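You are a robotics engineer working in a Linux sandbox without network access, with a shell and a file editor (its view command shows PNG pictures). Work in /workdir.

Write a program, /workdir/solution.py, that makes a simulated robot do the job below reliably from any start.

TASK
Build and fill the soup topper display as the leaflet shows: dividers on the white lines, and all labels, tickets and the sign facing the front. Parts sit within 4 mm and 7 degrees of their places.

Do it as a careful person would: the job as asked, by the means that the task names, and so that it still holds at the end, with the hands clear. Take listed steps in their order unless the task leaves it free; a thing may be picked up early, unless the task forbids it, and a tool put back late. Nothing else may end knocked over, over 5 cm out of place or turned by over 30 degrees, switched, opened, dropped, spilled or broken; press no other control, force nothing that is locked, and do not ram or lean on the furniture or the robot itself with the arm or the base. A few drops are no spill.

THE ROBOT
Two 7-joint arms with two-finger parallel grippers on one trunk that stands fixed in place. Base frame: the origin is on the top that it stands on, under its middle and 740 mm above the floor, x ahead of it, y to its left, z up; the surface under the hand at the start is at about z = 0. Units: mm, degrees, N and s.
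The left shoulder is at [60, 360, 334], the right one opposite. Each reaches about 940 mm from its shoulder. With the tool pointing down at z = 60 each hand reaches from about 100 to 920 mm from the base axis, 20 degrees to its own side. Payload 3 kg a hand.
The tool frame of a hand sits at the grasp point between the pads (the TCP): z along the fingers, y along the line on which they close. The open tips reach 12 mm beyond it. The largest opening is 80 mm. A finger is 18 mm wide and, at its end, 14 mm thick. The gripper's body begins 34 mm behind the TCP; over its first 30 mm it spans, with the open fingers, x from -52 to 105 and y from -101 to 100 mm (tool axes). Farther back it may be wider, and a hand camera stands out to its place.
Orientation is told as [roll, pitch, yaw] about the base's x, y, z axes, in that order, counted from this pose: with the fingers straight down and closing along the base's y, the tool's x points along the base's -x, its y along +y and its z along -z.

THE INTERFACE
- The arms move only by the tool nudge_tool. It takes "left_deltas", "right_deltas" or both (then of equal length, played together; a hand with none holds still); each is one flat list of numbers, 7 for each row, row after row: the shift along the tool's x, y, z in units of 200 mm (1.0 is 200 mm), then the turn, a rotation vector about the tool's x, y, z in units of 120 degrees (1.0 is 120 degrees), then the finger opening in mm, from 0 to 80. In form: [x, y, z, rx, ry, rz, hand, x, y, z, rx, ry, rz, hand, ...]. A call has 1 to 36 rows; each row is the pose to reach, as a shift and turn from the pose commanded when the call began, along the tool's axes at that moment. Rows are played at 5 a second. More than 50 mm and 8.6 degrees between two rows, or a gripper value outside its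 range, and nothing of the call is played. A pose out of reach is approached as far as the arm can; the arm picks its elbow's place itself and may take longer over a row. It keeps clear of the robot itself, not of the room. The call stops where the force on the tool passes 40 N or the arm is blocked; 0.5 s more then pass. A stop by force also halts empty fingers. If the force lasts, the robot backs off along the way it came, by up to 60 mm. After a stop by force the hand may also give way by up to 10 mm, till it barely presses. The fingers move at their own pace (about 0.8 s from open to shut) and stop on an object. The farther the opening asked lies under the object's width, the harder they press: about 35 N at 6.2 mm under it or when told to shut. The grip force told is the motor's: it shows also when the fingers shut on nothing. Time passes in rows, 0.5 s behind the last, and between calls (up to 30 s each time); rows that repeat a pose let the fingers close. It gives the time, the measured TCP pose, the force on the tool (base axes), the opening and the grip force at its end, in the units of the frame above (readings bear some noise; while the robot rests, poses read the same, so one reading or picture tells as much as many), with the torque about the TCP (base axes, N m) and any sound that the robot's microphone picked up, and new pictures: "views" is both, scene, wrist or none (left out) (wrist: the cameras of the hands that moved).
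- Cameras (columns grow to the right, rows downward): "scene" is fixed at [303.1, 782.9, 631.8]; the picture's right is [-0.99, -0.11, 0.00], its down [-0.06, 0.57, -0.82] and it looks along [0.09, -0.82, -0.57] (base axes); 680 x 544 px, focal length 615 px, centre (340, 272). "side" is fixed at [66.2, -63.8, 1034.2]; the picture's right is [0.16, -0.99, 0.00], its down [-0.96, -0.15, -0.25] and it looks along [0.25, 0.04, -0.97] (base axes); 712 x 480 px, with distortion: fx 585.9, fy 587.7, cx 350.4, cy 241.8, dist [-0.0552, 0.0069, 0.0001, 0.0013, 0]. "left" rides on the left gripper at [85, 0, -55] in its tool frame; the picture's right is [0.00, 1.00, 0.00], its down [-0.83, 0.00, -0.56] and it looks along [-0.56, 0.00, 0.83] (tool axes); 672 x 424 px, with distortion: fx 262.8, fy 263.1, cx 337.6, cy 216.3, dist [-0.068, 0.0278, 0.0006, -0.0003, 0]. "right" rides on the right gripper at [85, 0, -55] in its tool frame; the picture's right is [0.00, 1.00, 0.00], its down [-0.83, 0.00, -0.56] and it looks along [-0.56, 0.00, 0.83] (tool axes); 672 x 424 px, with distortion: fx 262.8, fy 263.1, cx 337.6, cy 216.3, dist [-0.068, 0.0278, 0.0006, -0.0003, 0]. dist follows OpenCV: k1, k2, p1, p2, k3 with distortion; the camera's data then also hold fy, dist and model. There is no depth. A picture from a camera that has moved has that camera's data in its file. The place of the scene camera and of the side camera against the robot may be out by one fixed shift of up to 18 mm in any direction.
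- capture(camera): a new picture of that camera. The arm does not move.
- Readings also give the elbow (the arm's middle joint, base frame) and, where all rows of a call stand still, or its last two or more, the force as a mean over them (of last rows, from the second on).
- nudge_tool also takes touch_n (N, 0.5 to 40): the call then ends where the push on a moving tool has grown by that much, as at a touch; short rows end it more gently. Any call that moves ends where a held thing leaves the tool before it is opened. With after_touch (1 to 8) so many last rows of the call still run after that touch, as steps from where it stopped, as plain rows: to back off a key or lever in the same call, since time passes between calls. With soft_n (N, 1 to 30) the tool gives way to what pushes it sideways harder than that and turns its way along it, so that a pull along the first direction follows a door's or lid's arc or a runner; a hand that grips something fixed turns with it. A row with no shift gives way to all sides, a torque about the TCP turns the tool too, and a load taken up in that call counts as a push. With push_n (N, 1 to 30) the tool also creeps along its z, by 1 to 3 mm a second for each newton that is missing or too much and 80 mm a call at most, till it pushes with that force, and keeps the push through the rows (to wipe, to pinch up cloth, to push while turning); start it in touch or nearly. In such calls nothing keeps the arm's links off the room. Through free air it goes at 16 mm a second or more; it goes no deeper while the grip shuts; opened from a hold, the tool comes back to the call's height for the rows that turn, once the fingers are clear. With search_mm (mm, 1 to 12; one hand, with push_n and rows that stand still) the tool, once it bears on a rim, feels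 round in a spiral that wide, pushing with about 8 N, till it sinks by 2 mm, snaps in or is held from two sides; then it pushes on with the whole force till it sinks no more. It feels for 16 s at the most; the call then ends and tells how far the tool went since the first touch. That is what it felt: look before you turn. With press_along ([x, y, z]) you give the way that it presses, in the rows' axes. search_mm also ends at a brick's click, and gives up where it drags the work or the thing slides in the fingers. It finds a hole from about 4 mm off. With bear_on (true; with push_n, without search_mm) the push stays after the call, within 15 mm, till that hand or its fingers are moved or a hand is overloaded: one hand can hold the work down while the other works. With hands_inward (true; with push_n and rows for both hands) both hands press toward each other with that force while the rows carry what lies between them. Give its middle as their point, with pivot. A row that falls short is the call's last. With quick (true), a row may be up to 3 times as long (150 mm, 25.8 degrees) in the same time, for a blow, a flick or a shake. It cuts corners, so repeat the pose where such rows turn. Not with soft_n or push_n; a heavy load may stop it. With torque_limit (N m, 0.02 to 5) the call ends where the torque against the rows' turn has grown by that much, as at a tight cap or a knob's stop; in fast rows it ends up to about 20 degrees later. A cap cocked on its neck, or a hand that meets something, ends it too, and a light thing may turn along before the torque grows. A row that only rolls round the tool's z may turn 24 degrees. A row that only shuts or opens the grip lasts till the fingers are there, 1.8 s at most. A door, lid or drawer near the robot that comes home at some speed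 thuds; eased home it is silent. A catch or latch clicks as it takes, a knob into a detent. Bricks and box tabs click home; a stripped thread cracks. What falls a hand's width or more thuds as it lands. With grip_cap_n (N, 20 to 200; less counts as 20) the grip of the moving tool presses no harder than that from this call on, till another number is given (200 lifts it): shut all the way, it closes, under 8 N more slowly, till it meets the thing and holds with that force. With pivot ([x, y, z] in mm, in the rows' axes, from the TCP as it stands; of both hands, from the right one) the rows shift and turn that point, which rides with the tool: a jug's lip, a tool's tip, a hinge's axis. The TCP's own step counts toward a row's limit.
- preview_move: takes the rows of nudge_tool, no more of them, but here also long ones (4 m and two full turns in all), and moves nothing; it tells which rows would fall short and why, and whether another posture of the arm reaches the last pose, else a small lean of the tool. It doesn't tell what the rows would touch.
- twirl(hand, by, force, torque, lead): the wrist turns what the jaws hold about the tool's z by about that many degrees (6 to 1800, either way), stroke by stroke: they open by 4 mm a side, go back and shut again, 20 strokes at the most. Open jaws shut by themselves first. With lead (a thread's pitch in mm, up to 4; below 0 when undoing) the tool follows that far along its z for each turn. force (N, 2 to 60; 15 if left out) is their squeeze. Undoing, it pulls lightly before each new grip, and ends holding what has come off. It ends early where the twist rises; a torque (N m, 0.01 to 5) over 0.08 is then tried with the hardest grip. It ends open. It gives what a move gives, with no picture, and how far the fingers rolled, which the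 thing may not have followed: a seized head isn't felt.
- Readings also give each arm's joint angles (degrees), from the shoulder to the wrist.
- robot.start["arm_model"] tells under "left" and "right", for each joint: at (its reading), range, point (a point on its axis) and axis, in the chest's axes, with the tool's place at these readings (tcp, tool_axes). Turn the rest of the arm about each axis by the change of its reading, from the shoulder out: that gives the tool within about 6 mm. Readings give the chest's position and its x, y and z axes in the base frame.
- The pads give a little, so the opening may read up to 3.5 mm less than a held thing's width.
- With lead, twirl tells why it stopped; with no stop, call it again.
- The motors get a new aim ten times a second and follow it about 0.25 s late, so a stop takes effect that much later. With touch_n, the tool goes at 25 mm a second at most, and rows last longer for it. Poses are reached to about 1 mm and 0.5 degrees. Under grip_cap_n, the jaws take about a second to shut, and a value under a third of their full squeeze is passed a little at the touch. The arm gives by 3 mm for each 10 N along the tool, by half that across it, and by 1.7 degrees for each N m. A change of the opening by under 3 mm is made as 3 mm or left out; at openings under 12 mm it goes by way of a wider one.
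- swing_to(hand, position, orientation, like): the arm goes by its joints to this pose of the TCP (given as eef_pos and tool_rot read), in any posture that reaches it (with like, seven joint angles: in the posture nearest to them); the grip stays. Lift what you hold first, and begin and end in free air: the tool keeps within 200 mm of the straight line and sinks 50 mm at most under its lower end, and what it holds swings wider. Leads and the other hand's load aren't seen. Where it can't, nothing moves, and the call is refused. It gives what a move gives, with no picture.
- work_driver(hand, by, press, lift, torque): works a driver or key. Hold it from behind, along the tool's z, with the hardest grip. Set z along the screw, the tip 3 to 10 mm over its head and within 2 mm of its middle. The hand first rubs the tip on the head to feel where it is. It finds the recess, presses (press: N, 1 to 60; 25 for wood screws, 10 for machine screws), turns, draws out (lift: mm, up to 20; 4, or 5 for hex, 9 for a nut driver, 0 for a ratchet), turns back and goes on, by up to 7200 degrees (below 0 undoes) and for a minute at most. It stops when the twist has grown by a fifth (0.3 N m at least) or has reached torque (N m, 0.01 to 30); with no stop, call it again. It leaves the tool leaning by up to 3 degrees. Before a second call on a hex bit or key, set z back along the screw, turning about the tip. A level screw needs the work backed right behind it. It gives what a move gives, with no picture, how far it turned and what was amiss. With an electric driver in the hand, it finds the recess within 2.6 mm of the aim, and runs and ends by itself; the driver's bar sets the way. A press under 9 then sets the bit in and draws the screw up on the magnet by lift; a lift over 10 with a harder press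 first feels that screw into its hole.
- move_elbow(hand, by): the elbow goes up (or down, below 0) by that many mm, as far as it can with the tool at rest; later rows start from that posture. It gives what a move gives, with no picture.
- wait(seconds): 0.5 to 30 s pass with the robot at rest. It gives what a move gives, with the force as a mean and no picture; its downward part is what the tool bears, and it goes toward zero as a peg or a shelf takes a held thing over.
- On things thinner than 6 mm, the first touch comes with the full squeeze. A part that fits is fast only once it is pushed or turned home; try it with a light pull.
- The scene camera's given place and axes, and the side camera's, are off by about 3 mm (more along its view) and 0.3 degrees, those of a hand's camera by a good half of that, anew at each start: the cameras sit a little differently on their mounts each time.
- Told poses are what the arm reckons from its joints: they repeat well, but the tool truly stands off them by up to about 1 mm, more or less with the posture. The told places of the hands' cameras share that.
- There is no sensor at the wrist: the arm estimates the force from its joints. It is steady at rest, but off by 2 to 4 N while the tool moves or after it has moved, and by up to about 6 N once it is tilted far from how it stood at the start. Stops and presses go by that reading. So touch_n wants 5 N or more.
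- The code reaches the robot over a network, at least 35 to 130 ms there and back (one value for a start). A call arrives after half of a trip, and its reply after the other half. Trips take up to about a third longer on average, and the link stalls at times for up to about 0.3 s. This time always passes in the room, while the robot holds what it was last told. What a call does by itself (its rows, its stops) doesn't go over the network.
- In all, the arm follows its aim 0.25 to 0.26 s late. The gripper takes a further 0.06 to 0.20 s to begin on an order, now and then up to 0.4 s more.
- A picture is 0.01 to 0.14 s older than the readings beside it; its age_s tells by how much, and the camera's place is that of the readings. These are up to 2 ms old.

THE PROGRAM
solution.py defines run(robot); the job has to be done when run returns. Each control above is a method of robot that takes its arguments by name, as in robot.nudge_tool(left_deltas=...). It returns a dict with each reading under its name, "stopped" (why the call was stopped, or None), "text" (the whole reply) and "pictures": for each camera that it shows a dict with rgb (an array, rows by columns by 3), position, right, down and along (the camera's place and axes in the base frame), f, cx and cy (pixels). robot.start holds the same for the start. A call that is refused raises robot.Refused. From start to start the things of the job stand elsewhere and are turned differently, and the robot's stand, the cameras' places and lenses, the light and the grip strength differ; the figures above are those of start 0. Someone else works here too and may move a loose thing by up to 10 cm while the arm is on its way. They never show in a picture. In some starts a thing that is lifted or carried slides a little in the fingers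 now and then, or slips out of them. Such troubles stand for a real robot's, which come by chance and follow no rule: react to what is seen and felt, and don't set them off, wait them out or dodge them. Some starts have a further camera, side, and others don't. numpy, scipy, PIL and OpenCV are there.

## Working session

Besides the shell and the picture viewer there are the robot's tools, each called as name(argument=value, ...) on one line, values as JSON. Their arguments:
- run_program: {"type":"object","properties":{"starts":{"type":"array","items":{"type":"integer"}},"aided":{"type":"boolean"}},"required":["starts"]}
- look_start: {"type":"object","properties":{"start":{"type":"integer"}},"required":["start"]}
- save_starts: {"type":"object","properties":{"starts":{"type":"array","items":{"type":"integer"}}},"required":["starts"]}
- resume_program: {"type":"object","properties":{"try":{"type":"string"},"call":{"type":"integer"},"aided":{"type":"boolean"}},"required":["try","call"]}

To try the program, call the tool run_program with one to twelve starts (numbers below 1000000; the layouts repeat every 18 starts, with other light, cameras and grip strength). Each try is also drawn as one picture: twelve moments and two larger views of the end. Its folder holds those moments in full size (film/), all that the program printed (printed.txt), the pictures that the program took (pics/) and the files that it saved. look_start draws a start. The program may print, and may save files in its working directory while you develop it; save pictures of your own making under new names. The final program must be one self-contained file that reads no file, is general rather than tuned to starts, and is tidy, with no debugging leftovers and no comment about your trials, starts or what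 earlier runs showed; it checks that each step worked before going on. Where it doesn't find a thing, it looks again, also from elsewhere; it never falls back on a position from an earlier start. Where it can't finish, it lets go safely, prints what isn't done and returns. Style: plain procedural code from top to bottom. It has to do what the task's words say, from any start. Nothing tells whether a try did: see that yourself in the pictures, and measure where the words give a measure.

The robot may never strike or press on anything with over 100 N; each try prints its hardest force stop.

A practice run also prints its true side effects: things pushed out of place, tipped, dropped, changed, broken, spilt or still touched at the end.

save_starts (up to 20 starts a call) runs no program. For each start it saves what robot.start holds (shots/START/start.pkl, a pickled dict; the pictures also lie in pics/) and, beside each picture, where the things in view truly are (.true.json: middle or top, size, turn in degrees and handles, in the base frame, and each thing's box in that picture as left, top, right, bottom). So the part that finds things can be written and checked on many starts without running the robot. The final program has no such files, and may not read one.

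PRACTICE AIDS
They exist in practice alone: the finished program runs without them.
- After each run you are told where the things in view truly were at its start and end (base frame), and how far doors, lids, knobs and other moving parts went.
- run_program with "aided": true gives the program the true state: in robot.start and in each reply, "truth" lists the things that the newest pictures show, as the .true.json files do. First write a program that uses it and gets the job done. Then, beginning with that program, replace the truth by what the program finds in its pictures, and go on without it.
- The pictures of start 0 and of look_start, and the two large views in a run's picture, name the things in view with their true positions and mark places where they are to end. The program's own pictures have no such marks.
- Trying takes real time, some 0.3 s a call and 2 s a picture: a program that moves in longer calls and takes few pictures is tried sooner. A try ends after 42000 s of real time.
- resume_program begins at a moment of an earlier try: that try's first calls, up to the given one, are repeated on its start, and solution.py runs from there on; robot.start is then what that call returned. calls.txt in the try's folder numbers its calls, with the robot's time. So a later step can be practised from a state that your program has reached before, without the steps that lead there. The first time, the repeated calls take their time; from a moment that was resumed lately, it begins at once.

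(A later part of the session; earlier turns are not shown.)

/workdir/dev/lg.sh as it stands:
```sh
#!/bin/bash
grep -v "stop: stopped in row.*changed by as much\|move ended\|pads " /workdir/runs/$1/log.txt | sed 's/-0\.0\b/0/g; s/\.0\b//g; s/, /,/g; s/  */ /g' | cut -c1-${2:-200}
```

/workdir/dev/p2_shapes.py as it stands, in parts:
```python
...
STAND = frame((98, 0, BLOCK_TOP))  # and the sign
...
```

run_program(starts=[3,6,10,13], aided=true)

```text
start 3: the program ran to its end; ended at 310 s after 154 calls; force stops 1, the hardest at 40 N; side effects: none; picture: runs/017_start3/film.png
truly, at the start (base frame, mm): lane divider middle [286.0, 307.0, 29.0], turned -97.0 degrees; lane divider middle [281.0, 265.0, 29.0], turned -97.0 degrees; lane divider middle [277.0, 224.0, 29.0], turned -97.0 degrees; lane divider middle [272.0, 182.0, 29.0], turned -97.0 degrees; header sign middle [379.0, 233.0, 83.0], turned -97.0 degrees; herb salt carton middle [201.0, 103.0, 31.0], turned -92.0 degrees; herb salt carton middle [276.0, -152.0, 31.0], turned -47.0 degrees; green price ticket middle [182.0, 256.0, 30.0], turned -97.0 degrees; crouton carton middle [244.0, -11.0, 46.0], turned -135.0 degrees; crouton carton middle [578.0, -325.0, 46.0], turned -1.0 degrees; yellow price ticket middle [189.0, 318.0, 30.0], turned -97.0 degrees; chili oil bottle middle [470.0, -189.0, 53.0], turned -67.0 degrees; chili oil bottle middle [408.0, -356.0, 53.0], turned 51.0 degrees; red price ticket middle [174.0, 193.0, 30.0], turned -97.0 degrees; leaflet middle [652.0, 128.0, 133.0], turned -89.0 degrees; display base middle [418.0, 8.0, 20.0], turned -90.0 degrees
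truly, at the end (base frame, mm): lane divider middle [286.0, 308.0, 29.0], turned -96.0 degrees; lane divider middle [282.0, 267.0, 29.0], turned -96.0 degrees; lane divider middle [418.0, -64.0, 31.0], turned -90.0 degrees; lane divider middle [304.0, 114.0, 10.0], turned -37.0 degrees; header sign middle [493.0, 8.0, 85.0], turned -90.0 degrees; herb salt carton middle [201.0, 103.0, 31.0], turned -92.0 degrees; herb salt carton middle [276.0, -152.0, 31.0], turned -47.0 degrees; green price ticket middle [182.0, 256.0, 30.0], turned -96.0 degrees; crouton carton middle [244.0, -11.0, 46.0], turned -135.0 degrees; crouton carton middle [578.0, -325.0, 46.0], turned -1.0 degrees; yellow price ticket middle [189.0, 319.0, 30.0], turned -96.0 degrees; chili oil bottle middle [470.0, -189.0, 53.0], turned -67.0 degrees; chili oil bottle middle [408.0, -356.0, 53.0], turned 51.0 degrees; red price ticket middle [175.0, 194.0, 30.0], turned -96.0 degrees; drying board middle [298.0, 800.0, 20.0], turned -90.0 degrees
Not done: divider, divider, divider, yellow ticket, green ticket, red ticket, herb carton, herb carton, crouton carton, crouton carton, chili bottle, chili bottle (the divider cannot be set down)

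start 6: the program ran to its end; ended at 1632 s after 1014 calls; force stops 0; side effects: none; picture: runs/017_start6/film.png
truly, at the start (base frame, mm): lane divider middle [345.0, 237.0, 29.0], turned -91.0 degrees; lane divider middle [344.0, 195.0, 29.0], turned -91.0 degrees; lane divider middle [343.0, 153.0, 29.0], turned -91.0 degrees; lane divider middle [342.0, 111.0, 29.0], turned -91.0 degrees; header sign middle [444.0, 172.0, 83.0], turned -91.0 degrees; herb salt carton middle [316.0, -421.0, 31.0], turned 174.0 degrees; herb salt carton middle [467.0, -278.0, 31.0], turned -153.0 degrees; green price ticket middle [246.0, 176.0, 30.0], turned -91.0 degrees; crouton carton middle [486.0, -361.0, 46.0], turned -52.0 degrees; crouton carton middle [169.0, -227.0, 46.0], turned -100.0 degrees; yellow price ticket middle [247.0, 239.0, 30.0], turned -91.0 degrees; chili oil bottle middle [349.0, -192.0, 53.0], turned 6.0 degrees; chili oil bottle middle [344.0, -319.0, 53.0], turned -36.0 degrees; red price ticket middle [244.0, 114.0, 30.0], turned -91.0 degrees; leaflet middle [585.0, 32.0, 133.0], turned -88.0 degrees; display base middle [368.0, -42.0, 20.0], turned -90.0 degrees
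truly, at the end (base frame, mm): lane divider middle [368.0, -114.0, 31.0], turned -90.0 degrees; lane divider middle [367.0, -78.0, 31.0], turned 90.0 degrees; lane divider middle [367.0, -18.0, 31.0], turned -90.0 degrees; lane divider middle [368.0, 30.0, 31.0], turned -90.0 degrees; header sign middle [441.0, -42.0, 85.0], turned -90.0 degrees; herb salt carton middle [345.0, -95.0, 43.0], turned -90.0 degrees; herb salt carton middle [390.0, -96.0, 43.0], turned -90.0 degrees; green price ticket middle [289.0, -96.0, 32.0], turned -90.0 degrees; crouton carton middle [389.0, -49.0, 58.0], turned -90.0 degrees; crouton carton middle [347.0, -49.0, 58.0], turned -89.0 degrees; yellow price ticket middle [289.0, -48.0, 32.0], turned -90.0 degrees; chili oil bottle middle [389.0, 6.0, 65.0], turned -93.0 degrees; chili oil bottle middle [346.0, 7.0, 65.0], turned -88.0 degrees; red price ticket middle [288.0, 6.0, 32.0], turned -90.0 degrees; drying board middle [248.0, 750.0, 20.0], turned -90.0 degrees

start 10: the program ran to its end; ended at 767 s after 452 calls; force stops 5, the hardest at 40 N; side effects: none; picture: runs/017_start10/film.png
truly, at the start (base frame, mm): lane divider middle [280.0, 310.0, 29.0], turned -75.0 degrees; lane divider middle [291.0, 270.0, 29.0], turned -75.0 degrees; lane divider middle [302.0, 229.0, 29.0], turned -75.0 degrees; lane divider middle [312.0, 189.0, 29.0], turned -75.0 degrees; header sign middle [393.0, 275.0, 83.0], turned -75.0 degrees; herb salt carton middle [430.0, -320.0, 31.0], turned 39.0 degrees; herb salt carton middle [460.0, -244.0, 31.0], turned -140.0 degrees; green price ticket middle [202.0, 225.0, 30.0], turned -75.0 degrees; crouton carton middle [302.0, -422.0, 46.0], turned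 -140.0 degrees; crouton carton middle [388.0, -243.0, 46.0], turned 57.0 degrees; yellow price ticket middle [185.0, 286.0, 30.0], turned -75.0 degrees; chili oil bottle middle [181.0, -135.0, 53.0], turned -1.0 degrees; chili oil bottle middle [510.0, -355.0, 53.0], turned 77.0 degrees; red price ticket middle [218.0, 164.0, 30.0], turned -75.0 degrees; leaflet middle [608.0, 16.0, 133.0], turned -86.0 degrees; display base middle [368.0, -42.0, 20.0], turned -90.0 degrees
truly, at the end (base frame, mm): lane divider middle [280.0, 311.0, 29.0], turned -75.0 degrees; lane divider middle [291.0, 270.0, 29.0], turned -75.0 degrees; lane divider middle [482.0, -513.0, 2.0], turned -85.0 degrees; lane divider middle [302.0, 229.0, 29.0], turned 105.0 degrees; header sign middle [394.0, 275.0, 83.0], turned -75.0 degrees; herb salt carton middle [430.0, -320.0, 31.0], turned 39.0 degrees; herb salt carton middle [460.0, -244.0, 31.0], turned -140.0 degrees; green price ticket middle [202.0, 225.0, 30.0], turned -75.0 degrees; crouton carton middle [302.0, -422.0, 46.0], turned -140.0 degrees; crouton carton middle [388.0, -243.0, 46.0], turned 57.0 degrees; yellow price ticket middle [186.0, 286.0, 30.0], turned -75.0 degrees; chili oil bottle middle [181.0, -135.0, 53.0], turned -1.0 degrees; chili oil bottle middle [510.0, -355.0, 53.0], turned 77.0 degrees; red price ticket middle [218.0, 164.0, 30.0], turned -75.0 degrees
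Not done: divider, divider, divider, divider, yellow ticket, green ticket, red ticket, herb carton, herb carton, crouton carton, crouton carton, chili bottle, chili bottle, sign (the right hand was stopped on its way)

start 13: the program ran to its end; ended at 1029 s after 585 calls; force stops 7, the hardest at 67 N; side effects: none; picture: runs/017_start13/film.png
truly, at the start (base frame, mm): lane divider middle [315.0, 336.0, 29.0], turned -81.0 degrees; lane divider middle [321.0, 294.0, 29.0], turned -81.0 degrees; lane divider middle [327.0, 253.0, 29.0], turned -81.0 degrees; lane divider middle [334.0, 211.0, 29.0], turned -81.0 degrees; header sign middle [423.0, 289.0, 83.0], turned -81.0 degrees; herb salt carton middle [167.0, -133.0, 31.0], turned -88.0 degrees; herb salt carton middle [336.0, -330.0, 31.0], turned 93.0 degrees; green price ticket middle [227.0, 259.0, 30.0], turned -81.0 degrees; crouton carton middle [247.0, -138.0, 46.0], turned 22.0 degrees; crouton carton middle [553.0, -286.0, 46.0], turned -26.0 degrees; yellow price ticket middle [218.0, 321.0, 30.0], turned -81.0 degrees; chili oil bottle middle [292.0, -217.0, 53.0], turned 58.0 degrees; chili oil bottle middle [374.0, -218.0, 53.0], turned 111.0 degrees; red price ticket middle [237.0, 196.0, 30.0], turned -81.0 degrees; leaflet middle [612.0, 20.0, 133.0], turned -95.0 degrees; parts block middle [324.0, 274.0, 18.0], turned -81.0 degrees
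truly, at the end (base frame, mm): lane divider middle [396.0, 165.0, 2.0], turned -70.0 degrees; lane divider middle [367.0, -64.0, 31.0], turned 90.0 degrees; lane divider middle [367.0, 32.0, 31.0], turned -90.0 degrees; lane divider middle [322.0, 295.0, 29.0], turned 99.0 degrees; header sign middle [501.0, -416.0, 3.0], turned -45.0 degrees; herb salt carton middle [167.0, -133.0, 31.0], turned -88.0 degrees; herb salt carton middle [336.0, -330.0, 31.0], turned 93.0 degrees; green price ticket middle [227.0, 259.0, 30.0], turned -81.0 degrees; crouton carton middle [247.0, -138.0, 46.0], turned 22.0 degrees; crouton carton middle [553.0, -286.0, 46.0], turned -26.0 degrees; yellow price ticket middle [218.0, 321.0, 30.0], turned -81.0 degrees; chili oil bottle middle [292.0, -217.0, 53.0], turned 58.0 degrees; chili oil bottle middle [374.0, -218.0, 53.0], turned 111.0 degrees; red price ticket middle [237.0, 197.0, 30.0], turned -81.0 degrees; drying board middle [248.0, 800.0, 20.0], turned -90.0 degrees
Not done: divider, divider, yellow ticket, green ticket, red ticket, herb carton, herb carton, crouton carton, crouton carton, chili bottle, chili bottle, sign (the right hand was stopped on its way)
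```

```bash
cd /workdir && cat > dev/ev.sh <<'E'
#!/bin/bash
# events of a run
/workdir/dev/lg.sh $1 400 | grep "SLIP\|SLID\|refound\|SETBACK\|STAND\|not there\|aside\|put away\|AGAIN\|stop:.*\(limit\|block\|left the\)\|DRAG\|dragged\|searched\|Error\|gripped\|REFUSED" | grep -v "left the fingers" | sed 's/stop: stopped in row/stop/; s/(the readings.*//; s/ the force on the tool passed its limit//' | uniq -f1 | cut -c1-${2:-130}
E
chmod +x dev/ev.sh; echo == 3; dev/ev.sh 017_start3 | head -40; echo == 10; dev/ev.sh 017_start10 | head -60
```

```text
== 3
[20] gripped 4 32.4 [-0.4,-0.8,1]
[24] stop 9 (right hand): the held thing left the tool; the commanded pose is now the measured one
[24] SLIP divider [349.4,129.3,174.7] 0
[38] refound divider [310.5,108,13] up [0,0.9,0.5] None ERR [-0.5,0,3] -0.4 tilt 59.1/62
[38] STAND UP divider
[41] DRAG divider right [310.5,108,33.2,0,0,180] [287.4,117.6,33.2,0,0,180] 50.4
[44] stop 4 (right hand): at 40 N 
[44] dragged [286.8,117.7,23,0.2,-0.1,180.1] [-0.2,-0.1,2.7]
[61] refound divider [304.3,112.9,12.3] up [0.1,1,0.2] None ERR [0.3,-0.1,2.3] -30.1 tilt 80.3/81
[67] STAND UP divider
[67] aside: divider [276.8,224,11.1]
[73] gripped 4 31.9 [0.1,0.2,2.1]
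[90] STAND UP divider
[90] aside: sign [378,233.9,9.6]
[97] gripped 6.1 32.3 [-0.6,0.5,2.4]
[115] STAND UP divider
[145] gripped 37.1 32.2 [-0.4,0.6,1.1]
[147] SETBACK there is no clear way for the right hand
[148] SETBACK the divider cannot be set down
== 10
[20] gripped 4 30.8 [0.1,-0.4,-0.1]
[45] gripped 4 31 [-0.1,0.3,-0.2]
[49] stop 5 (right hand): the held thing left the tool; the commanded pose is now the measured one
[49] SLIP divider [319.5,162.7,69.2] 0
[63] refound divider [307.4,203.8,20] up [0,0.9,0.5] None ERR [-0.6,-0.2,0] -0.2 tilt 61.4/61
[63] STAND UP divider
[66] DRAG divider right [307.4,203.8,41,0,0,0] [324.6,162.2,41,0,0,0] 37.7
[69] dragged [324.4,162.2,35.7,0.1,0.2,0.2] [-1.1,0.1,1.9]
[84] refound divider [321.8,158.3,10.7] up [0,0.9,-0.4] None ERR [-0.2,-0.7,0.7] -0.1 tilt 115.9/115
[91] STAND UP divider
[94] DRAG divider right [321.8,158.3,30.7,0,0,45] [395.7,127.7,30.7,0,0,45] -21
[97] stop 5 (right hand): at 40 N 
[97] dragged [344.5,149,24.9,0.4,-0.1,44.9] [0,-0.4,-0.7]
[128] refound divider [336.3,152.3,8.7] up [0,1,-0.3] None ERR [0.3,-0.7,0.7] 0.4 tilt 108/108
[135] STAND UP divider
[141] DRAG divider right [336.3,152.3,26.4,0,0,45] [368.1,120.4,26.4,0,0,45] -29.7
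[144] dragged [368.7,119.7,15.8,0.1,0.1,45.3] [0,0.1,3.8]
[159] refound divider [343.2,147.4,3.2] up [0,1,0] None ERR [-0.8,-0.6,1.2] -0.1 tilt 89.2/90
[166] STAND UP divider
[172] DRAG divider right [343.2,147.4,16.5,0,0,45] [384.8,130.2,16.5,0,0,45] -26.6
[175] dragged [384.9,131.3,16,0.1,0,45.2] [-2.3,1.4,8]
[191] refound divider [380.6,133.7,3.2] up [0,1,0] None ERR [-0.4,-0.3,1.2] -0.5 tilt 87.5/90
[198] STAND UP divider
[198] aside: divider [368,29.5,10.8]
[208] gripped 4 30.9 [1.1,1.7,0.9]
[209] stop 5 (right hand): the held thing left the tool; the commanded pose is now the measured one
[209] SLIP divider [368.4,30.1,49.6] 0
[225] refound divider [367.6,29.2,30.3] up [0,0,1] base ERR [-1.4,-0.8,-0.7] 0.2 tilt 0.9/1
[225] STAND UP divider
[225] aside: divider [367.7,29.5,11.3]
[231] gripped 4 31.2 [-0.9,1.1,-0.4]
[249] STAND UP divider
[295] gripped 36.9 31.2 [-1.6,-0.2,-0.3]
[301] held divider 0.40 0.85 [0.6,0.1,1.5,0.1,-0.2,0.1] px 4.5 SLID ERR [0.8,0.6,1.2] 5.5 tilt 89.7/90 ERR [0.3,0.6,-0.2] 5.4 tilt
[315] STAND UP divider
[361] gripped 36.9 30.9 [-0.7,-0.5,0.5]
[377] STAND UP divider
[427] gripped 36.9 31.5 [-1,1,-0.4]
[428] stop 4 (right hand): the held thing left the tool; the commanded pose is now the measured one
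[428] SLIP divider [474.3,-494.7,26.3] 1.3
[436] stop 7 (right hand): at 40 N 
[436] SETBACK the right hand was stopped on its way
[441] stop 8 (right hand): at 40 N 
[441] SETBACK the right hand was stopped on its way
[446] stop 7 (right hand): at 40 N 
[446] SETBACK the right hand was stopped on its way
[451] stop 7 (right hand): at 40 N 
[451] SETBACK the right hand was stopped on its way
```

```bash
cd /workdir && ls && ls dev && wc -l dev/p*.py && cat dev/build.py dev/mk.py dev/ev.sh dev/lg.sh dev/exp_drop.py
```

```text
dev
pics
runs
shots
solution.py
start0
view
__pycache__
bases.json
build.py
calls.py
cam.py
col.py
dims.py
dims2.py
dry.py
e1.py
ed.py
ev.sh
exp_drop.py
ik.pkl
ikdata.py
ikfit.py
leaf.py
lg.sh
lib.py
load.py
m14.pkl
mk.py
mont.py
off.py
old
ortho.py
p0_head.py
p1_geom.py
p2_shapes.py
p3_move.py
p4_see.py
p5_room.py
p6_find.py
p7_plan.py
p8_do.py
posture.py
rec.py
replay.py
sol_012.py
t1.py
t10.py
t11.py
t12.py
t13.py
t14.py
t15.py
t16.py
t17.py
t18.py
t19.py
t2.py
t20.py
t21.py
t22.py
t23.py
t24.py
t25.py
t26.py
t27.py
t28.py
t29.py
t3.py
t30.py
t31.py
t32.py
t33.py
t34.py
t35.py
t4.py
t5.py
t6.py
t7.py
t8.py
t9.py
tile.py
x_survey.py
    31 dev/p0_head.py
   129 dev/p1_geom.py
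   208 dev/p2_shapes.py
   171 dev/p3_move.py
   383 dev/p4_see.py
   186 dev/p5_room.py
   357 dev/p6_find.py
   279 dev/p7_plan.py
   318 dev/p8_do.py
     8 dev/posture.py
  2070 total
import glob,sys
src='\n\n'.join(open(f).read() for f in sorted(glob.glob('/workdir/dev/p[0-9]_*.py')))
if 'final' in sys.argv: src='\n'.join(l for l in src.split('\n') if not l.rstrip().endswith('#dev'))
else: src+='\n\n'+open('/workdir/dev/rec.py').read()
open('/workdir/solution.py','w').write(src); compile(src,'solution.py','exec'); print(len(src.split('\n')),'lines')
import glob,sys
src='\n\n'.join(open(f).read() for f in sorted(glob.glob('/workdir/dev/p[0-9]_*.py')))+'\n\n'+open(sys.argv[1]).read()+'\n\n'+open('/workdir/dev/rec.py').read()
open('/workdir/solution.py','w').write(src); compile(src,'solution.py','exec')
#!/bin/bash
# events of a run
/workdir/dev/lg.sh $1 400 | grep "SLIP\|SLID\|refound\|SETBACK\|STAND\|not there\|aside\|put away\|AGAIN\|stop:.*\(limit\|block\|left the\)\|DRAG\|dragged\|searched\|Error\|gripped\|REFUSED" | grep -v "left the fingers" | sed 's/stop: stopped in row/stop/; s/(the readings.*//; s/ the force on the tool passed its limit//' | uniq -f1 | cut -c1-${2:-130}
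#!/bin/bash
grep -v "stop: stopped in row.*changed by as much\|move ended\|pads " /workdir/runs/$1/log.txt | sed 's/-0\.0\b/0/g; s/\.0\b//g; s/, /,/g; s/  */ /g' | cut -c1-${2:-200}
# experiment: lets go of things in mid-air on purpose, to practise the recovery
P_DROP=0.5; SEED=1
_grasp=grasp; _new_cell=new_cell; _st={}
def grasp(cell,hand,thing,grip,pose):
    ok=_grasp(cell,hand,thing,grip,pose)
    g=_st['rng']; _st['fuse']=g.uniform(15,420) if ok and not hasattr(thing,'dropped') and g.random()<P_DROP else np.inf
    return ok
class _Dropper:
    def __init__(s,r,cell): s._r=r; s._c=cell
    def __getattr__(s,n): return getattr(s._r,n)
    def nudge_tool(s,**kw):
        h='left' if 'left_deltas' in kw else 'right'; t=held_by(s._c,h)
        if t is not None and len(kw)==1 and _st['fuse']<np.inf:
            rows=np.reshape(kw[h+'_deltas'],(-1,7)).copy(); d=np.cumsum(np.linalg.norm(np.diff(np.r_[np.zeros((1,3)),rows[:,:3]*200],axis=0),axis=1))
            if d[-1]>_st['fuse']:
                k=int(np.argmax(d>_st['fuse'])); rows[k:,6]=min(80,t.grip.width+14); rows=rows[:k+3]; kw={h+'_deltas':rows.ravel().tolist()}; t.dropped=1; _st['fuse']=np.inf
            else: _st['fuse']-=d[-1]
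        return s._r.nudge_tool(**kw)
def new_cell(robot):
    cell=_new_cell(robot); cell.robot=_Dropper(robot,cell); _st['fuse']=np.inf
    _st['rng']=np.random.default_rng([SEED,int(robot.start['pictures']['left']['rgb'].sum())]); return cell
```

```bash
cd /workdir && cat dev/p0*.py dev/p1*.py dev/p2*.py
```

```text
"""Build and fill the soup topper display.

Everything is found with the hand cameras by fitting solid models to the pictures. Each part is
looked at before it is gripped, measured in the fingers and against the base before it is set in,
and checked once it is let go. Units are mm, degrees and N. A thing's own frame has its origin
under its middle, z up and its front towards -x.
"""
from contextlib import suppress
from functools import lru_cache
from itertools import islice
from types import SimpleNamespace

import cv2
import numpy as np
from scipy.ndimage import gaussian_filter1d, maximum_filter1d
from scipy.optimize import linear_sum_assignment
from scipy.spatial import cKDTree
from scipy.spatial.transform import Rotation


class Record(SimpleNamespace):
    """Named fields; two records are equal only if they are the same one."""
    __eq__, __ne__, __hash__ = object.__eq__, object.__ne__, object.__hash__


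class Setback(Exception):
    """A step went wrong; the program looks at things anew and tries again."""


class NoWay(Setback):
    """A hand cannot get to a place; nothing has moved."""
# ---------------------------------------------------------------- geometry

NEARLY_ONE = np.cos(np.radians(8))


def frame(position=(0, 0, 0), angles=(0, 0, 0)):
    """4x4 pose from a position and roll, pitch, yaw; also for arrays of them."""
    angles = np.asarray(angles, float)
    shape = np.broadcast_shapes(np.shape(position), angles.shape)[:-1]
    pose = np.tile(np.eye(4), (*shape, 1, 1))
    pose[..., :3, :3] = Rotation.from_euler("xyz", angles, degrees=True).as_matrix()
    pose[..., :3, 3] = position
    return pose


def apply(pose, points):
    return np.asarray(points, float) @ pose[:3, :3].T + pose[:3, 3]


def raised(pose, height):
    return frame((0, 0, height)) @ pose


def level(pose):
    """The pose set flat on the bench."""
    return frame((*pose[:2, 3], 0), (0, 0, np.degrees(np.arctan2(pose[1, 0], pose[0, 0]))))


def straightened(pose):
    """The pose without a slight lean: an axis that is nearly vertical becomes vertical."""
    axis = np.argmax(np.abs(pose[2, :3]))
    new = pose.copy()
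    if abs(pose[2, axis]) > NEARLY_ONE:
        turn = Rotation.align_vectors([(0, 0, np.sign(pose[2, axis]))], [pose[:3, axis]])[0]
        new[:3, :3] = turn.as_matrix() @ pose[:3, :3]
    return new


def is_upright(pose):
    return pose[2, 2] > NEARLY_ONE


def from_axes(position, y, z):
    pose = frame(position)
    pose[:3, :3] = np.c_[np.cross(y, z), y, z]
    return pose


def gap(a, b):
    """Distance and angle between two poses."""
    cosine = (np.sum(a[:3, :3] * b[:3, :3]) - 1) / 2
    return float(np.linalg.norm(a[:3, 3] - b[:3, 3])), float(np.degrees(np.arccos(np.clip(cosine, -1, 1))))


def wrap(angle):
    return (angle + 180.0) % 360.0 - 180.0


def unit(vectors):
    return vectors / np.maximum(np.linalg.norm(vectors, axis=-1, keepdims=True), 1e-9)


def span(middle, width):
    return middle - width / 2, middle + width / 2


def grid(*axes):
    return np.stack(np.meshgrid(*axes, indexing="ij"), -1).reshape(-1, len(axes)).astype(float)


def every_face(centre, normal):
    return True


def top_face(centre, normal):
    return normal[2] > 0.9


def no_face(centre, normal):
    return False


def loft(rings, lit=no_face, tint=(0, 0, 0), step=4.0):
    """A convex solid through stacked rings of corners, with sample points on its edges and faces.

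    lit(centre, normal) tells which faces stand out, and tint is the mix of red, green and blue
    in which they are brighter than what lies around them. A row of edges holds a point, the
    edge's direction, the normals of its two faces, whether these are lit, the tint and a weight.
    A row of spots holds a point, its normal, its area and whether it is lit."""
    rings = np.asarray(rings, float)
    count = rings.shape[1]
    corners = rings.reshape(-1, 3)
    faces = [list(range(count))[::-1], list(range(len(corners) - count, len(corners)))]
    for k in range(0, len(corners) - count, count):
        faces += [[k + i, k + (i + 1) % count, k + count + (i + 1) % count, k + count + i] for i in range(count)]
    centres = np.array([corners[face].mean(0) for face in faces])
    normals = unit(np.array([np.cross(corners[face], corners[np.roll(face, -1)]).sum(0) for face in faces]))
    shown = [bool(lit(centre, normal)) for centre, normal in zip(centres, normals)]
    owner = {(face[i - 1], face[i]): k for k, face in enumerate(faces) for i in range(len(face))}
    edges, spots = [], []
    for (i, j), a in owner.items():
        b = owner[(j, i)]
        if i < j:
            along = corners[j] - corners[i]
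            n = max(1, int(np.linalg.norm(along) / step + 0.5))
            shares = (0.35, 0.45, 0.55, 0.65) if count == 4 and n == 1 else (np.arange(n) + 0.5) / n
            edges += [[*(corners[i] + along * share), *unit(along), *normals[a], *normals[b],
                       shown[a], shown[b], *tint, len(shares) ** -0.5] for share in shares]
    for face, centre, normal, show in zip(faces, centres, normals, shown):
        quads = [corners[face]] if len(face) == 4 else [
            np.array([centre, centre, corners[face[i - 1]], corners[face[i]]]) for i in range(len(face))]
        for a, b, c, d in quads:
            area = np.linalg.norm(np.cross(c - a, d - b)) / 2
            nu, nv = [max(1, int(np.linalg.norm(side) / (2 * step) + 0.7)) for side in (c - d, d - a)]
            spots += [[*((a + (b - a) * u) * (1 - v) + (d + (c - d) * u) * v), *normal, area / (nu * nv), show]
                      for u in (np.arange(nu) + 0.5) / nu for v in (np.arange(nv) + 0.5) / nv]
    return Record(planes=np.c_[normals, (normals * centres).sum(1)], corners=corners,
                  edges=np.array(edges), spots=np.array(spots))


def box(xs, ys, zs, *looks, **options):
    (x0, x1), (y0, y1) = sorted(xs), sorted(ys)
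    return loft([[(x0, y0, z), (x1, y0, z), (x1, y1, z), (x0, y1, z)] for z in zs], *looks, **options)


def lathe(profile, *looks, sides, **options):
    turn = np.arange(sides) * 2 * np.pi / sides
    rings = [np.c_[r * np.cos(turn), r * np.sin(turn), np.full(sides, z)] for r, z in profile]
    return loft(rings, *looks, **options)
# ---------------------------------------------------------------- the things and their places

DOWN = np.diag([-1.0, 1.0, -1.0, 1.0])  # the tool with all three angles at zero
FLIPS = frame(angles=[(0, 0, 0), (0, 0, 180), (180, 0, 0), (0, 180, 0)])

BRIGHT, DARK = (0.33, 0.33, 0.33), (-0.33, -0.33, -0.33)
TINT = {"red": (1, -0.5, -0.5), "yellow": (0, 1, -1), "green": (-1.3, 2, -0.7), "teal": (-2.5, 2.5, 0),
        "wood": (1, 0, -1), "white": (0, 0, 1), "paper": (3, 0, -2.7), "grey": (-1.5, 0, 0.9)}
HUES = {"red": (4, 13, 0.33), "yellow": (45, 10, 0.45), "green": (102, 28, 0.2), "teal": (146, 18, 0.14),
        "wood": (27, 8, 0.2)}  # hue, its leeway, least saturation

FLOOR = 12.0  # top of the base plate
LINES = (-72.0, -36.0, 24.0, 72.0)
LANES = {"green": -54.0, "yellow": -6.0, "red": 48.0}
TICKET_X, SIGN_X, PRODUCT_X, TEETH_X = -79.0, 75.0, 21.5, 43.0

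BLOCK_TOP = 10.0
RAILS = frame([(0, y, BLOCK_TOP) for y in (-63, -21, 21, 63)])  # where the block holds the dividers,
HOLDERS = frame([(-98, y, BLOCK_TOP) for y in (-63, 0, 63)])  # the tickets
STAND = frame((98, 0, BLOCK_TOP))  # and the sign

BACK_WALL, RIGHT_WALL, LEFT_EDGE, FRONT_EDGE = 375.0, -600.0, 600.0, -400.0  # of the bench, from the base


def grips_at(point, bearings, width, cost=0.0, spare=12.0):
    """Tool poses in a thing's frame: at one point, from the given bearings and at every pitch."""
    return [Record(pose=frame(point, (0, pitch, bearing)) @ DOWN, width=width, cost=cost, spare=spare, sink=0)
            for bearing in bearings for pitch in range(-180, 180, 10)]


def model(colour, size, solids, grips=(), pinches=(), prints=(), squeeze=200):
    """A kind of thing. Its first solid is the one that shows its colour.

    grips are for when it stands; pinches (a point and an axis) tell where it can be held when it has
    fallen. prints holds the ink on its front and on its back: half width, bottom and top of each
    patch as shares of the face, and how dense it is."""
    edges = np.vstack([solid.edges for solid in solids])
    spots = np.random.default_rng(0).permutation(solids[0].spots[solids[0].spots[:, 7] > 0])
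    spots[:, 6] *= max(1, len(spots) / 600)
    cloud = np.vstack([edges[:, :3]] + [np.r_[solid.corners, solid.spots[:, :3]] for solid in solids])
    cloud = cloud[np.unique(np.round(cloud / 3), axis=0, return_index=True)[1]]
    bounds = np.array([np.c_[solid.corners.min(0), solid.corners.max(0)].ravel() for solid in solids])
    return Record(colour=colour, size=np.array(size, float), middle=np.array([0, 0, size[2] / 2]),
                  heart=bounds[0].reshape(3, 2).mean(1), solids=solids, bounds=bounds, cloud=cloud,
                  spots=spots[:600], edges=edges[edges[:, 12:14].any(1)],
                  grips=grips, pinches=pinches, prints=prints, squeeze=squeeze)


def base_model():
    solids = [box((-90, 90), (-100, 100), (0, FLOOR), every_face, DARK, step=7)]
    solids += [box((-40, 40), span(y, 3), (FLOOR - 0.1, FLOOR), top_face, BRIGHT, step=7) for y in LINES]
    for side in (1, -1):
        solids.append(box((side * 53.3, side * 57), (-94, 94), (FLOOR, 30.5), top_face, BRIGHT, step=7))
        solids += [box((side * TEETH_X, side * 53.3), span(y, 7), (FLOOR, 27.6), top_face, BRIGHT)
                   for y in range(-90, 91, 12)]
        solids.append(box(span(SIGN_X, 14.8), span(side * 60, 16.7), (FLOOR, 40.6), top_face, BRIGHT, step=3))
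        solids.append(box(span(SIGN_X, 7.1), span(side * 60, 9.2), (40.5, 40.6), top_face, DARK, step=3))
    for y in LANES.values():
        solids.append(box(span(TICKET_X, 10.9), span(y, 39.7), (FLOOR, 23.4), top_face, BRIGHT))
        solids.append(box(span(TICKET_X, 4.4), span(y, 33.3), (23.3, 23.4), top_face, DARK))
    kind = model("dark", (180, 200, FLOOR), solids)
    x, z = np.abs(kind.edges[:, 0]), kind.edges[:, 2]
    kind.edges = kind.edges[~((x > 52) & (x < 54) & (z > 20))]  # where the teeth meet the walls
    return kind


def block_model():
    solids = [box((-115, 115), (-90, 90), (0, BLOCK_TOP), every_face, TINT["wood"], step=8)]
    solids += [box((-30, 30), span(y, 13), (BLOCK_TOP, 20)) for y in RAILS[:, 1, 3]]
    solids += [box(span(x, 12), span(y, 41), (BLOCK_TOP, 20)) for x, y in HOLDERS[:, :2, 3]]
    solids += [box(span(STAND[0, 3], 15), span(y, 17), (BLOCK_TOP, 36)) for y in (-60, 60)]
    return model("wood", (230, 180, BLOCK_TOP), solids)


def leaflet_model():
    rings = [[(x0, -210, z), (x1, -210, z), (x1, 210, z), (x0, 210, z)] for x0, x1, z in ((-96, 96, 0), (68, 76, 265))]
    return model("paper", (192, 420, 265), [loft(rings, lambda c, n: n[0] < -0.5, TINT["paper"], step=12)])


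def divider_model():
    solids = [box((-52, 52), (-2, 2), (0, 38), every_face, TINT["white"])]
    grips = [grip for x in (0, -25, 25) for grip in grips_at((x, 0, 31), (0, 180), 4, abs(x))]
    pinches = [((x, 0, 19), (0, 0, 1), 38) for x in (-34, 34, -46, 46, -20, 20, 0)]
    pinches += [((x, 0, z), (0, 1, 0), 4) for x in (0, -22, 22, -44, 44) for z in (7, 31)]
    return model("white", (104, 4, 38), solids, grips, pinches)


def ticket_model(colour):
    solid = box((-1.5, 1.5), (-16, 16), (0, 40), every_face, TINT[colour], step=2.5)
    grips = grips_at((0, 0, 35), (90, -90), 3) + grips_at((0, 0, 35), (0, 180), 32, 40, spare=8)
    pinches = [((0, 0, z), (0, 1, 0), 32) for z in (30, 12)] + [((0, 0, z), (1, 0, 0), 3) for z in (35, 5)]
    pinches += [((0, y, 20), (1, 0, 0), 3) for y in (-11, 11)] + [((0, 0, 20), (0, 0, 1), 40)]
    prints = ([(0.44, 0.34, 0.63, 0.8), (0.3, 0.69, 0.79, 0.4), (0.3, 0.86, 0.96, 0.4)], [])
    return model(colour, (3, 32, 40), [solid], grips, pinches, prints)


def sign_model():
    solids = [box((-3, 3), (-85, 85), (102, 146), every_face, TINT["teal"])]
    solids += [box((-3, 3), span(y, 8), (0, 102), every_face, TINT["grey"]) for y in (-60, 60)]
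    grips = [grip for side in (1, -1) for grip in grips_at((0, side * 25, 134), (-90 * side,), 6, spare=24)]
    pinches = [((0, y, 124), (0, 0, 1), 44) for y in (-38, 38, 0)]
    pinches += [((0, y, z), (1, 0, 0), 6) for y, z in ((-25, 134), (25, 134), (-73, 124), (73, 124))]
    pinches += [((0, y, 75), (0, 1, 0), 8) for y in (-60, 60)]
    return model("teal", (6, 170, 146), solids, grips, pinches, ([(0.44, 0.3, 0.7, 0.5)], []))


def carton_model(colour, width, height):
    solid = box((-20, 20), span(0, width), (0, height), lambda c, n: n[0] < 0.5, TINT[colour])
    grips = grips_at((0, 0, height - 8), (0, 180), width, spare=14)
    grips += grips_at((0, 0, height - 8), (90, -90), 40, 15, spare=14)
    pinches = [((0, 0, z), axis, across) for z in (height - 14, height / 2, 14)
               for axis, across in (((1, 0, 0), 40), ((0, 1, 0), width))]
    front = [(0.36, 0.88, 0.94, 0.3), (0.27, 0.7, 0.81, 0.6), (0.32, 0.53, 0.65, 0.6), (0.14, 0.34, 0.45, 0.25),
             (0.2, 0.23, 0.33, 0.9)]
    back = [(0.42, 0.4, 0.95, 0.1), (0.34, 0.11, 0.29, 0.45)]
    return model(colour, (40, width, height), [solid], grips, pinches, (front, back), squeeze=20)


def bottle_model():
    def unlabelled(centre, normal):
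        return not (16 < centre[2] < 63 and normal[0] < -np.cos(np.radians(67.5)))

    profile = [(18, 0), (20, 3), (20, 16), (20, 63), (20, 70), (15.3, 82), (11, 89)]
    body = lathe(profile, unlabelled, TINT["red"], sides=32, step=5)
    cap = lathe([(12.3, 89), (12.3, 106)], every_face, DARK, sides=24)
    body.spots = body.spots[body.spots[:, 2] < 82]  # the cap hides the neck
    grips = [grip for bearing in range(-180, 180, 20)  # the label's edge shows best from a little aside
             for grip in grips_at((0, 0, 105), (bearing,), 24.6, abs(abs(bearing) - 40) / 2, spare=14)]
    turns = np.radians(np.arange(0, 180, 15))
    pinches = [((0, 0, z), (np.cos(turn), np.sin(turn), 0), across)
               for z, across in ((97, 24.6), (55, 40), (25, 40)) for turn in turns]
    return model("red", (40, 40, 106), [body, cap], grips, pinches)


def pad_edges(opening):
    """Edges of the dark finger pads that the hand's camera sees, in the tool frame, as loft gives edges."""
    lines = (((9.2, 2, 8.8), (9.2, 7.5, 8.8)), ((9.2, 9, 7.3), (9.2, 9, -4.7)),
             ((7.2, 7.9, -6.15), (-6, 7.9, -6.15)), ((-8, 6.9, -6.15), (-8, 2, -6.15)))
    rows = []
    for side in (1, -1):
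        for start, end in (np.array(lines) + (0, opening / 2, 0)) * (1, side, 1):
            rows += [[*point, *unit(start - end) * side, 1, 0, -1, 0, 0, 0, 1, 0, *DARK, 1]
                     for point in np.linspace(start, end, 6)]
    return np.array(rows)


BASE, BLOCK, LEAFLET, DIVIDER, SIGN = base_model(), block_model(), leaflet_model(), divider_model(), sign_model()
PLATE = model("dark", BASE.size, BASE.solids[:1])
TICKETS = {colour: ticket_model(colour) for colour in LANES}
HERB, CROUTON, BOTTLE = carton_model("green", 28, 62), carton_model("yellow", 52, 92), bottle_model()
PRODUCTS = {"herb carton": HERB, "crouton carton": CROUTON, "chili bottle": BOTTLE}
ARM_FOOT = model(None, (150, 150, 400), [lathe([(72, 0), (58, 80), (58, 400)], sides=20, step=8)])
MAST = model(None, (110, 110, 900), [lathe([(52, 0), (52, 45), (45, 105)], sides=16, step=8),
                                     box((-130, 45), (-36, 36), (50, 110), step=8),
                                     box((-90, -25), (-25, 25), (110, 900), step=12)])


def new_thing(name, kind, pose=None):
    """A thing on the bench. If the base or block carries it, on is that one and place its seat there.

    If a hand holds it, in_tool is its pose in that hand. Its pose is None while it is lost.
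    misses are the tool poses at which the fingers have failed to get it."""
    return Record(name=name, kind=kind, pose=pose, last_pose=pose, on=None, place=None,
                  hand=None, in_tool=None, grip=None, views=[], misses=[])


def lose(thing):
    thing.pose, thing.on, thing.place, thing.hand, thing.views = None, None, None, None, []


def put(cell, thing, pose):
    """Note a new pose of a thing, and of all that it carries."""
    for other in cell.things:
        if other.on is thing and other.pose is not None:
            put(cell, other, pose @ np.linalg.inv(thing.last_pose) @ other.pose)
    thing.pose = thing.last_pose = pose


def settled(kind, pose):
    """The pose let down on the bench, if it is just above it."""
    lowest = apply(pose, kind.cloud)[:, 2].min()
    return raised(pose, -lowest) if lowest < 5 else pose


def flips_of(kind, pose):
    """The four poses in which a thing's coloured part takes up the same room."""
    return list(pose @ frame(kind.heart) @ FLIPS @ frame(-kind.heart))


def height_of(thing):
    return apply(thing.pose, thing.kind.middle)[2]


def others(cell, *but):
    return [thing for thing in cell.things if thing.pose is not None and thing not in but]


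def is_product(thing):
    return thing.kind in PRODUCTS.values()


def new_seat(carrier, place, cost=0.0):
    """A place for a thing, in the frame of the base or the block, or with no carrier on the bench."""
    return Record(carrier=carrier, place=place, cost=cost)


def seat_pose(seat):
    return seat.place if seat.carrier is None else seat.carrier.pose @ seat.place
```

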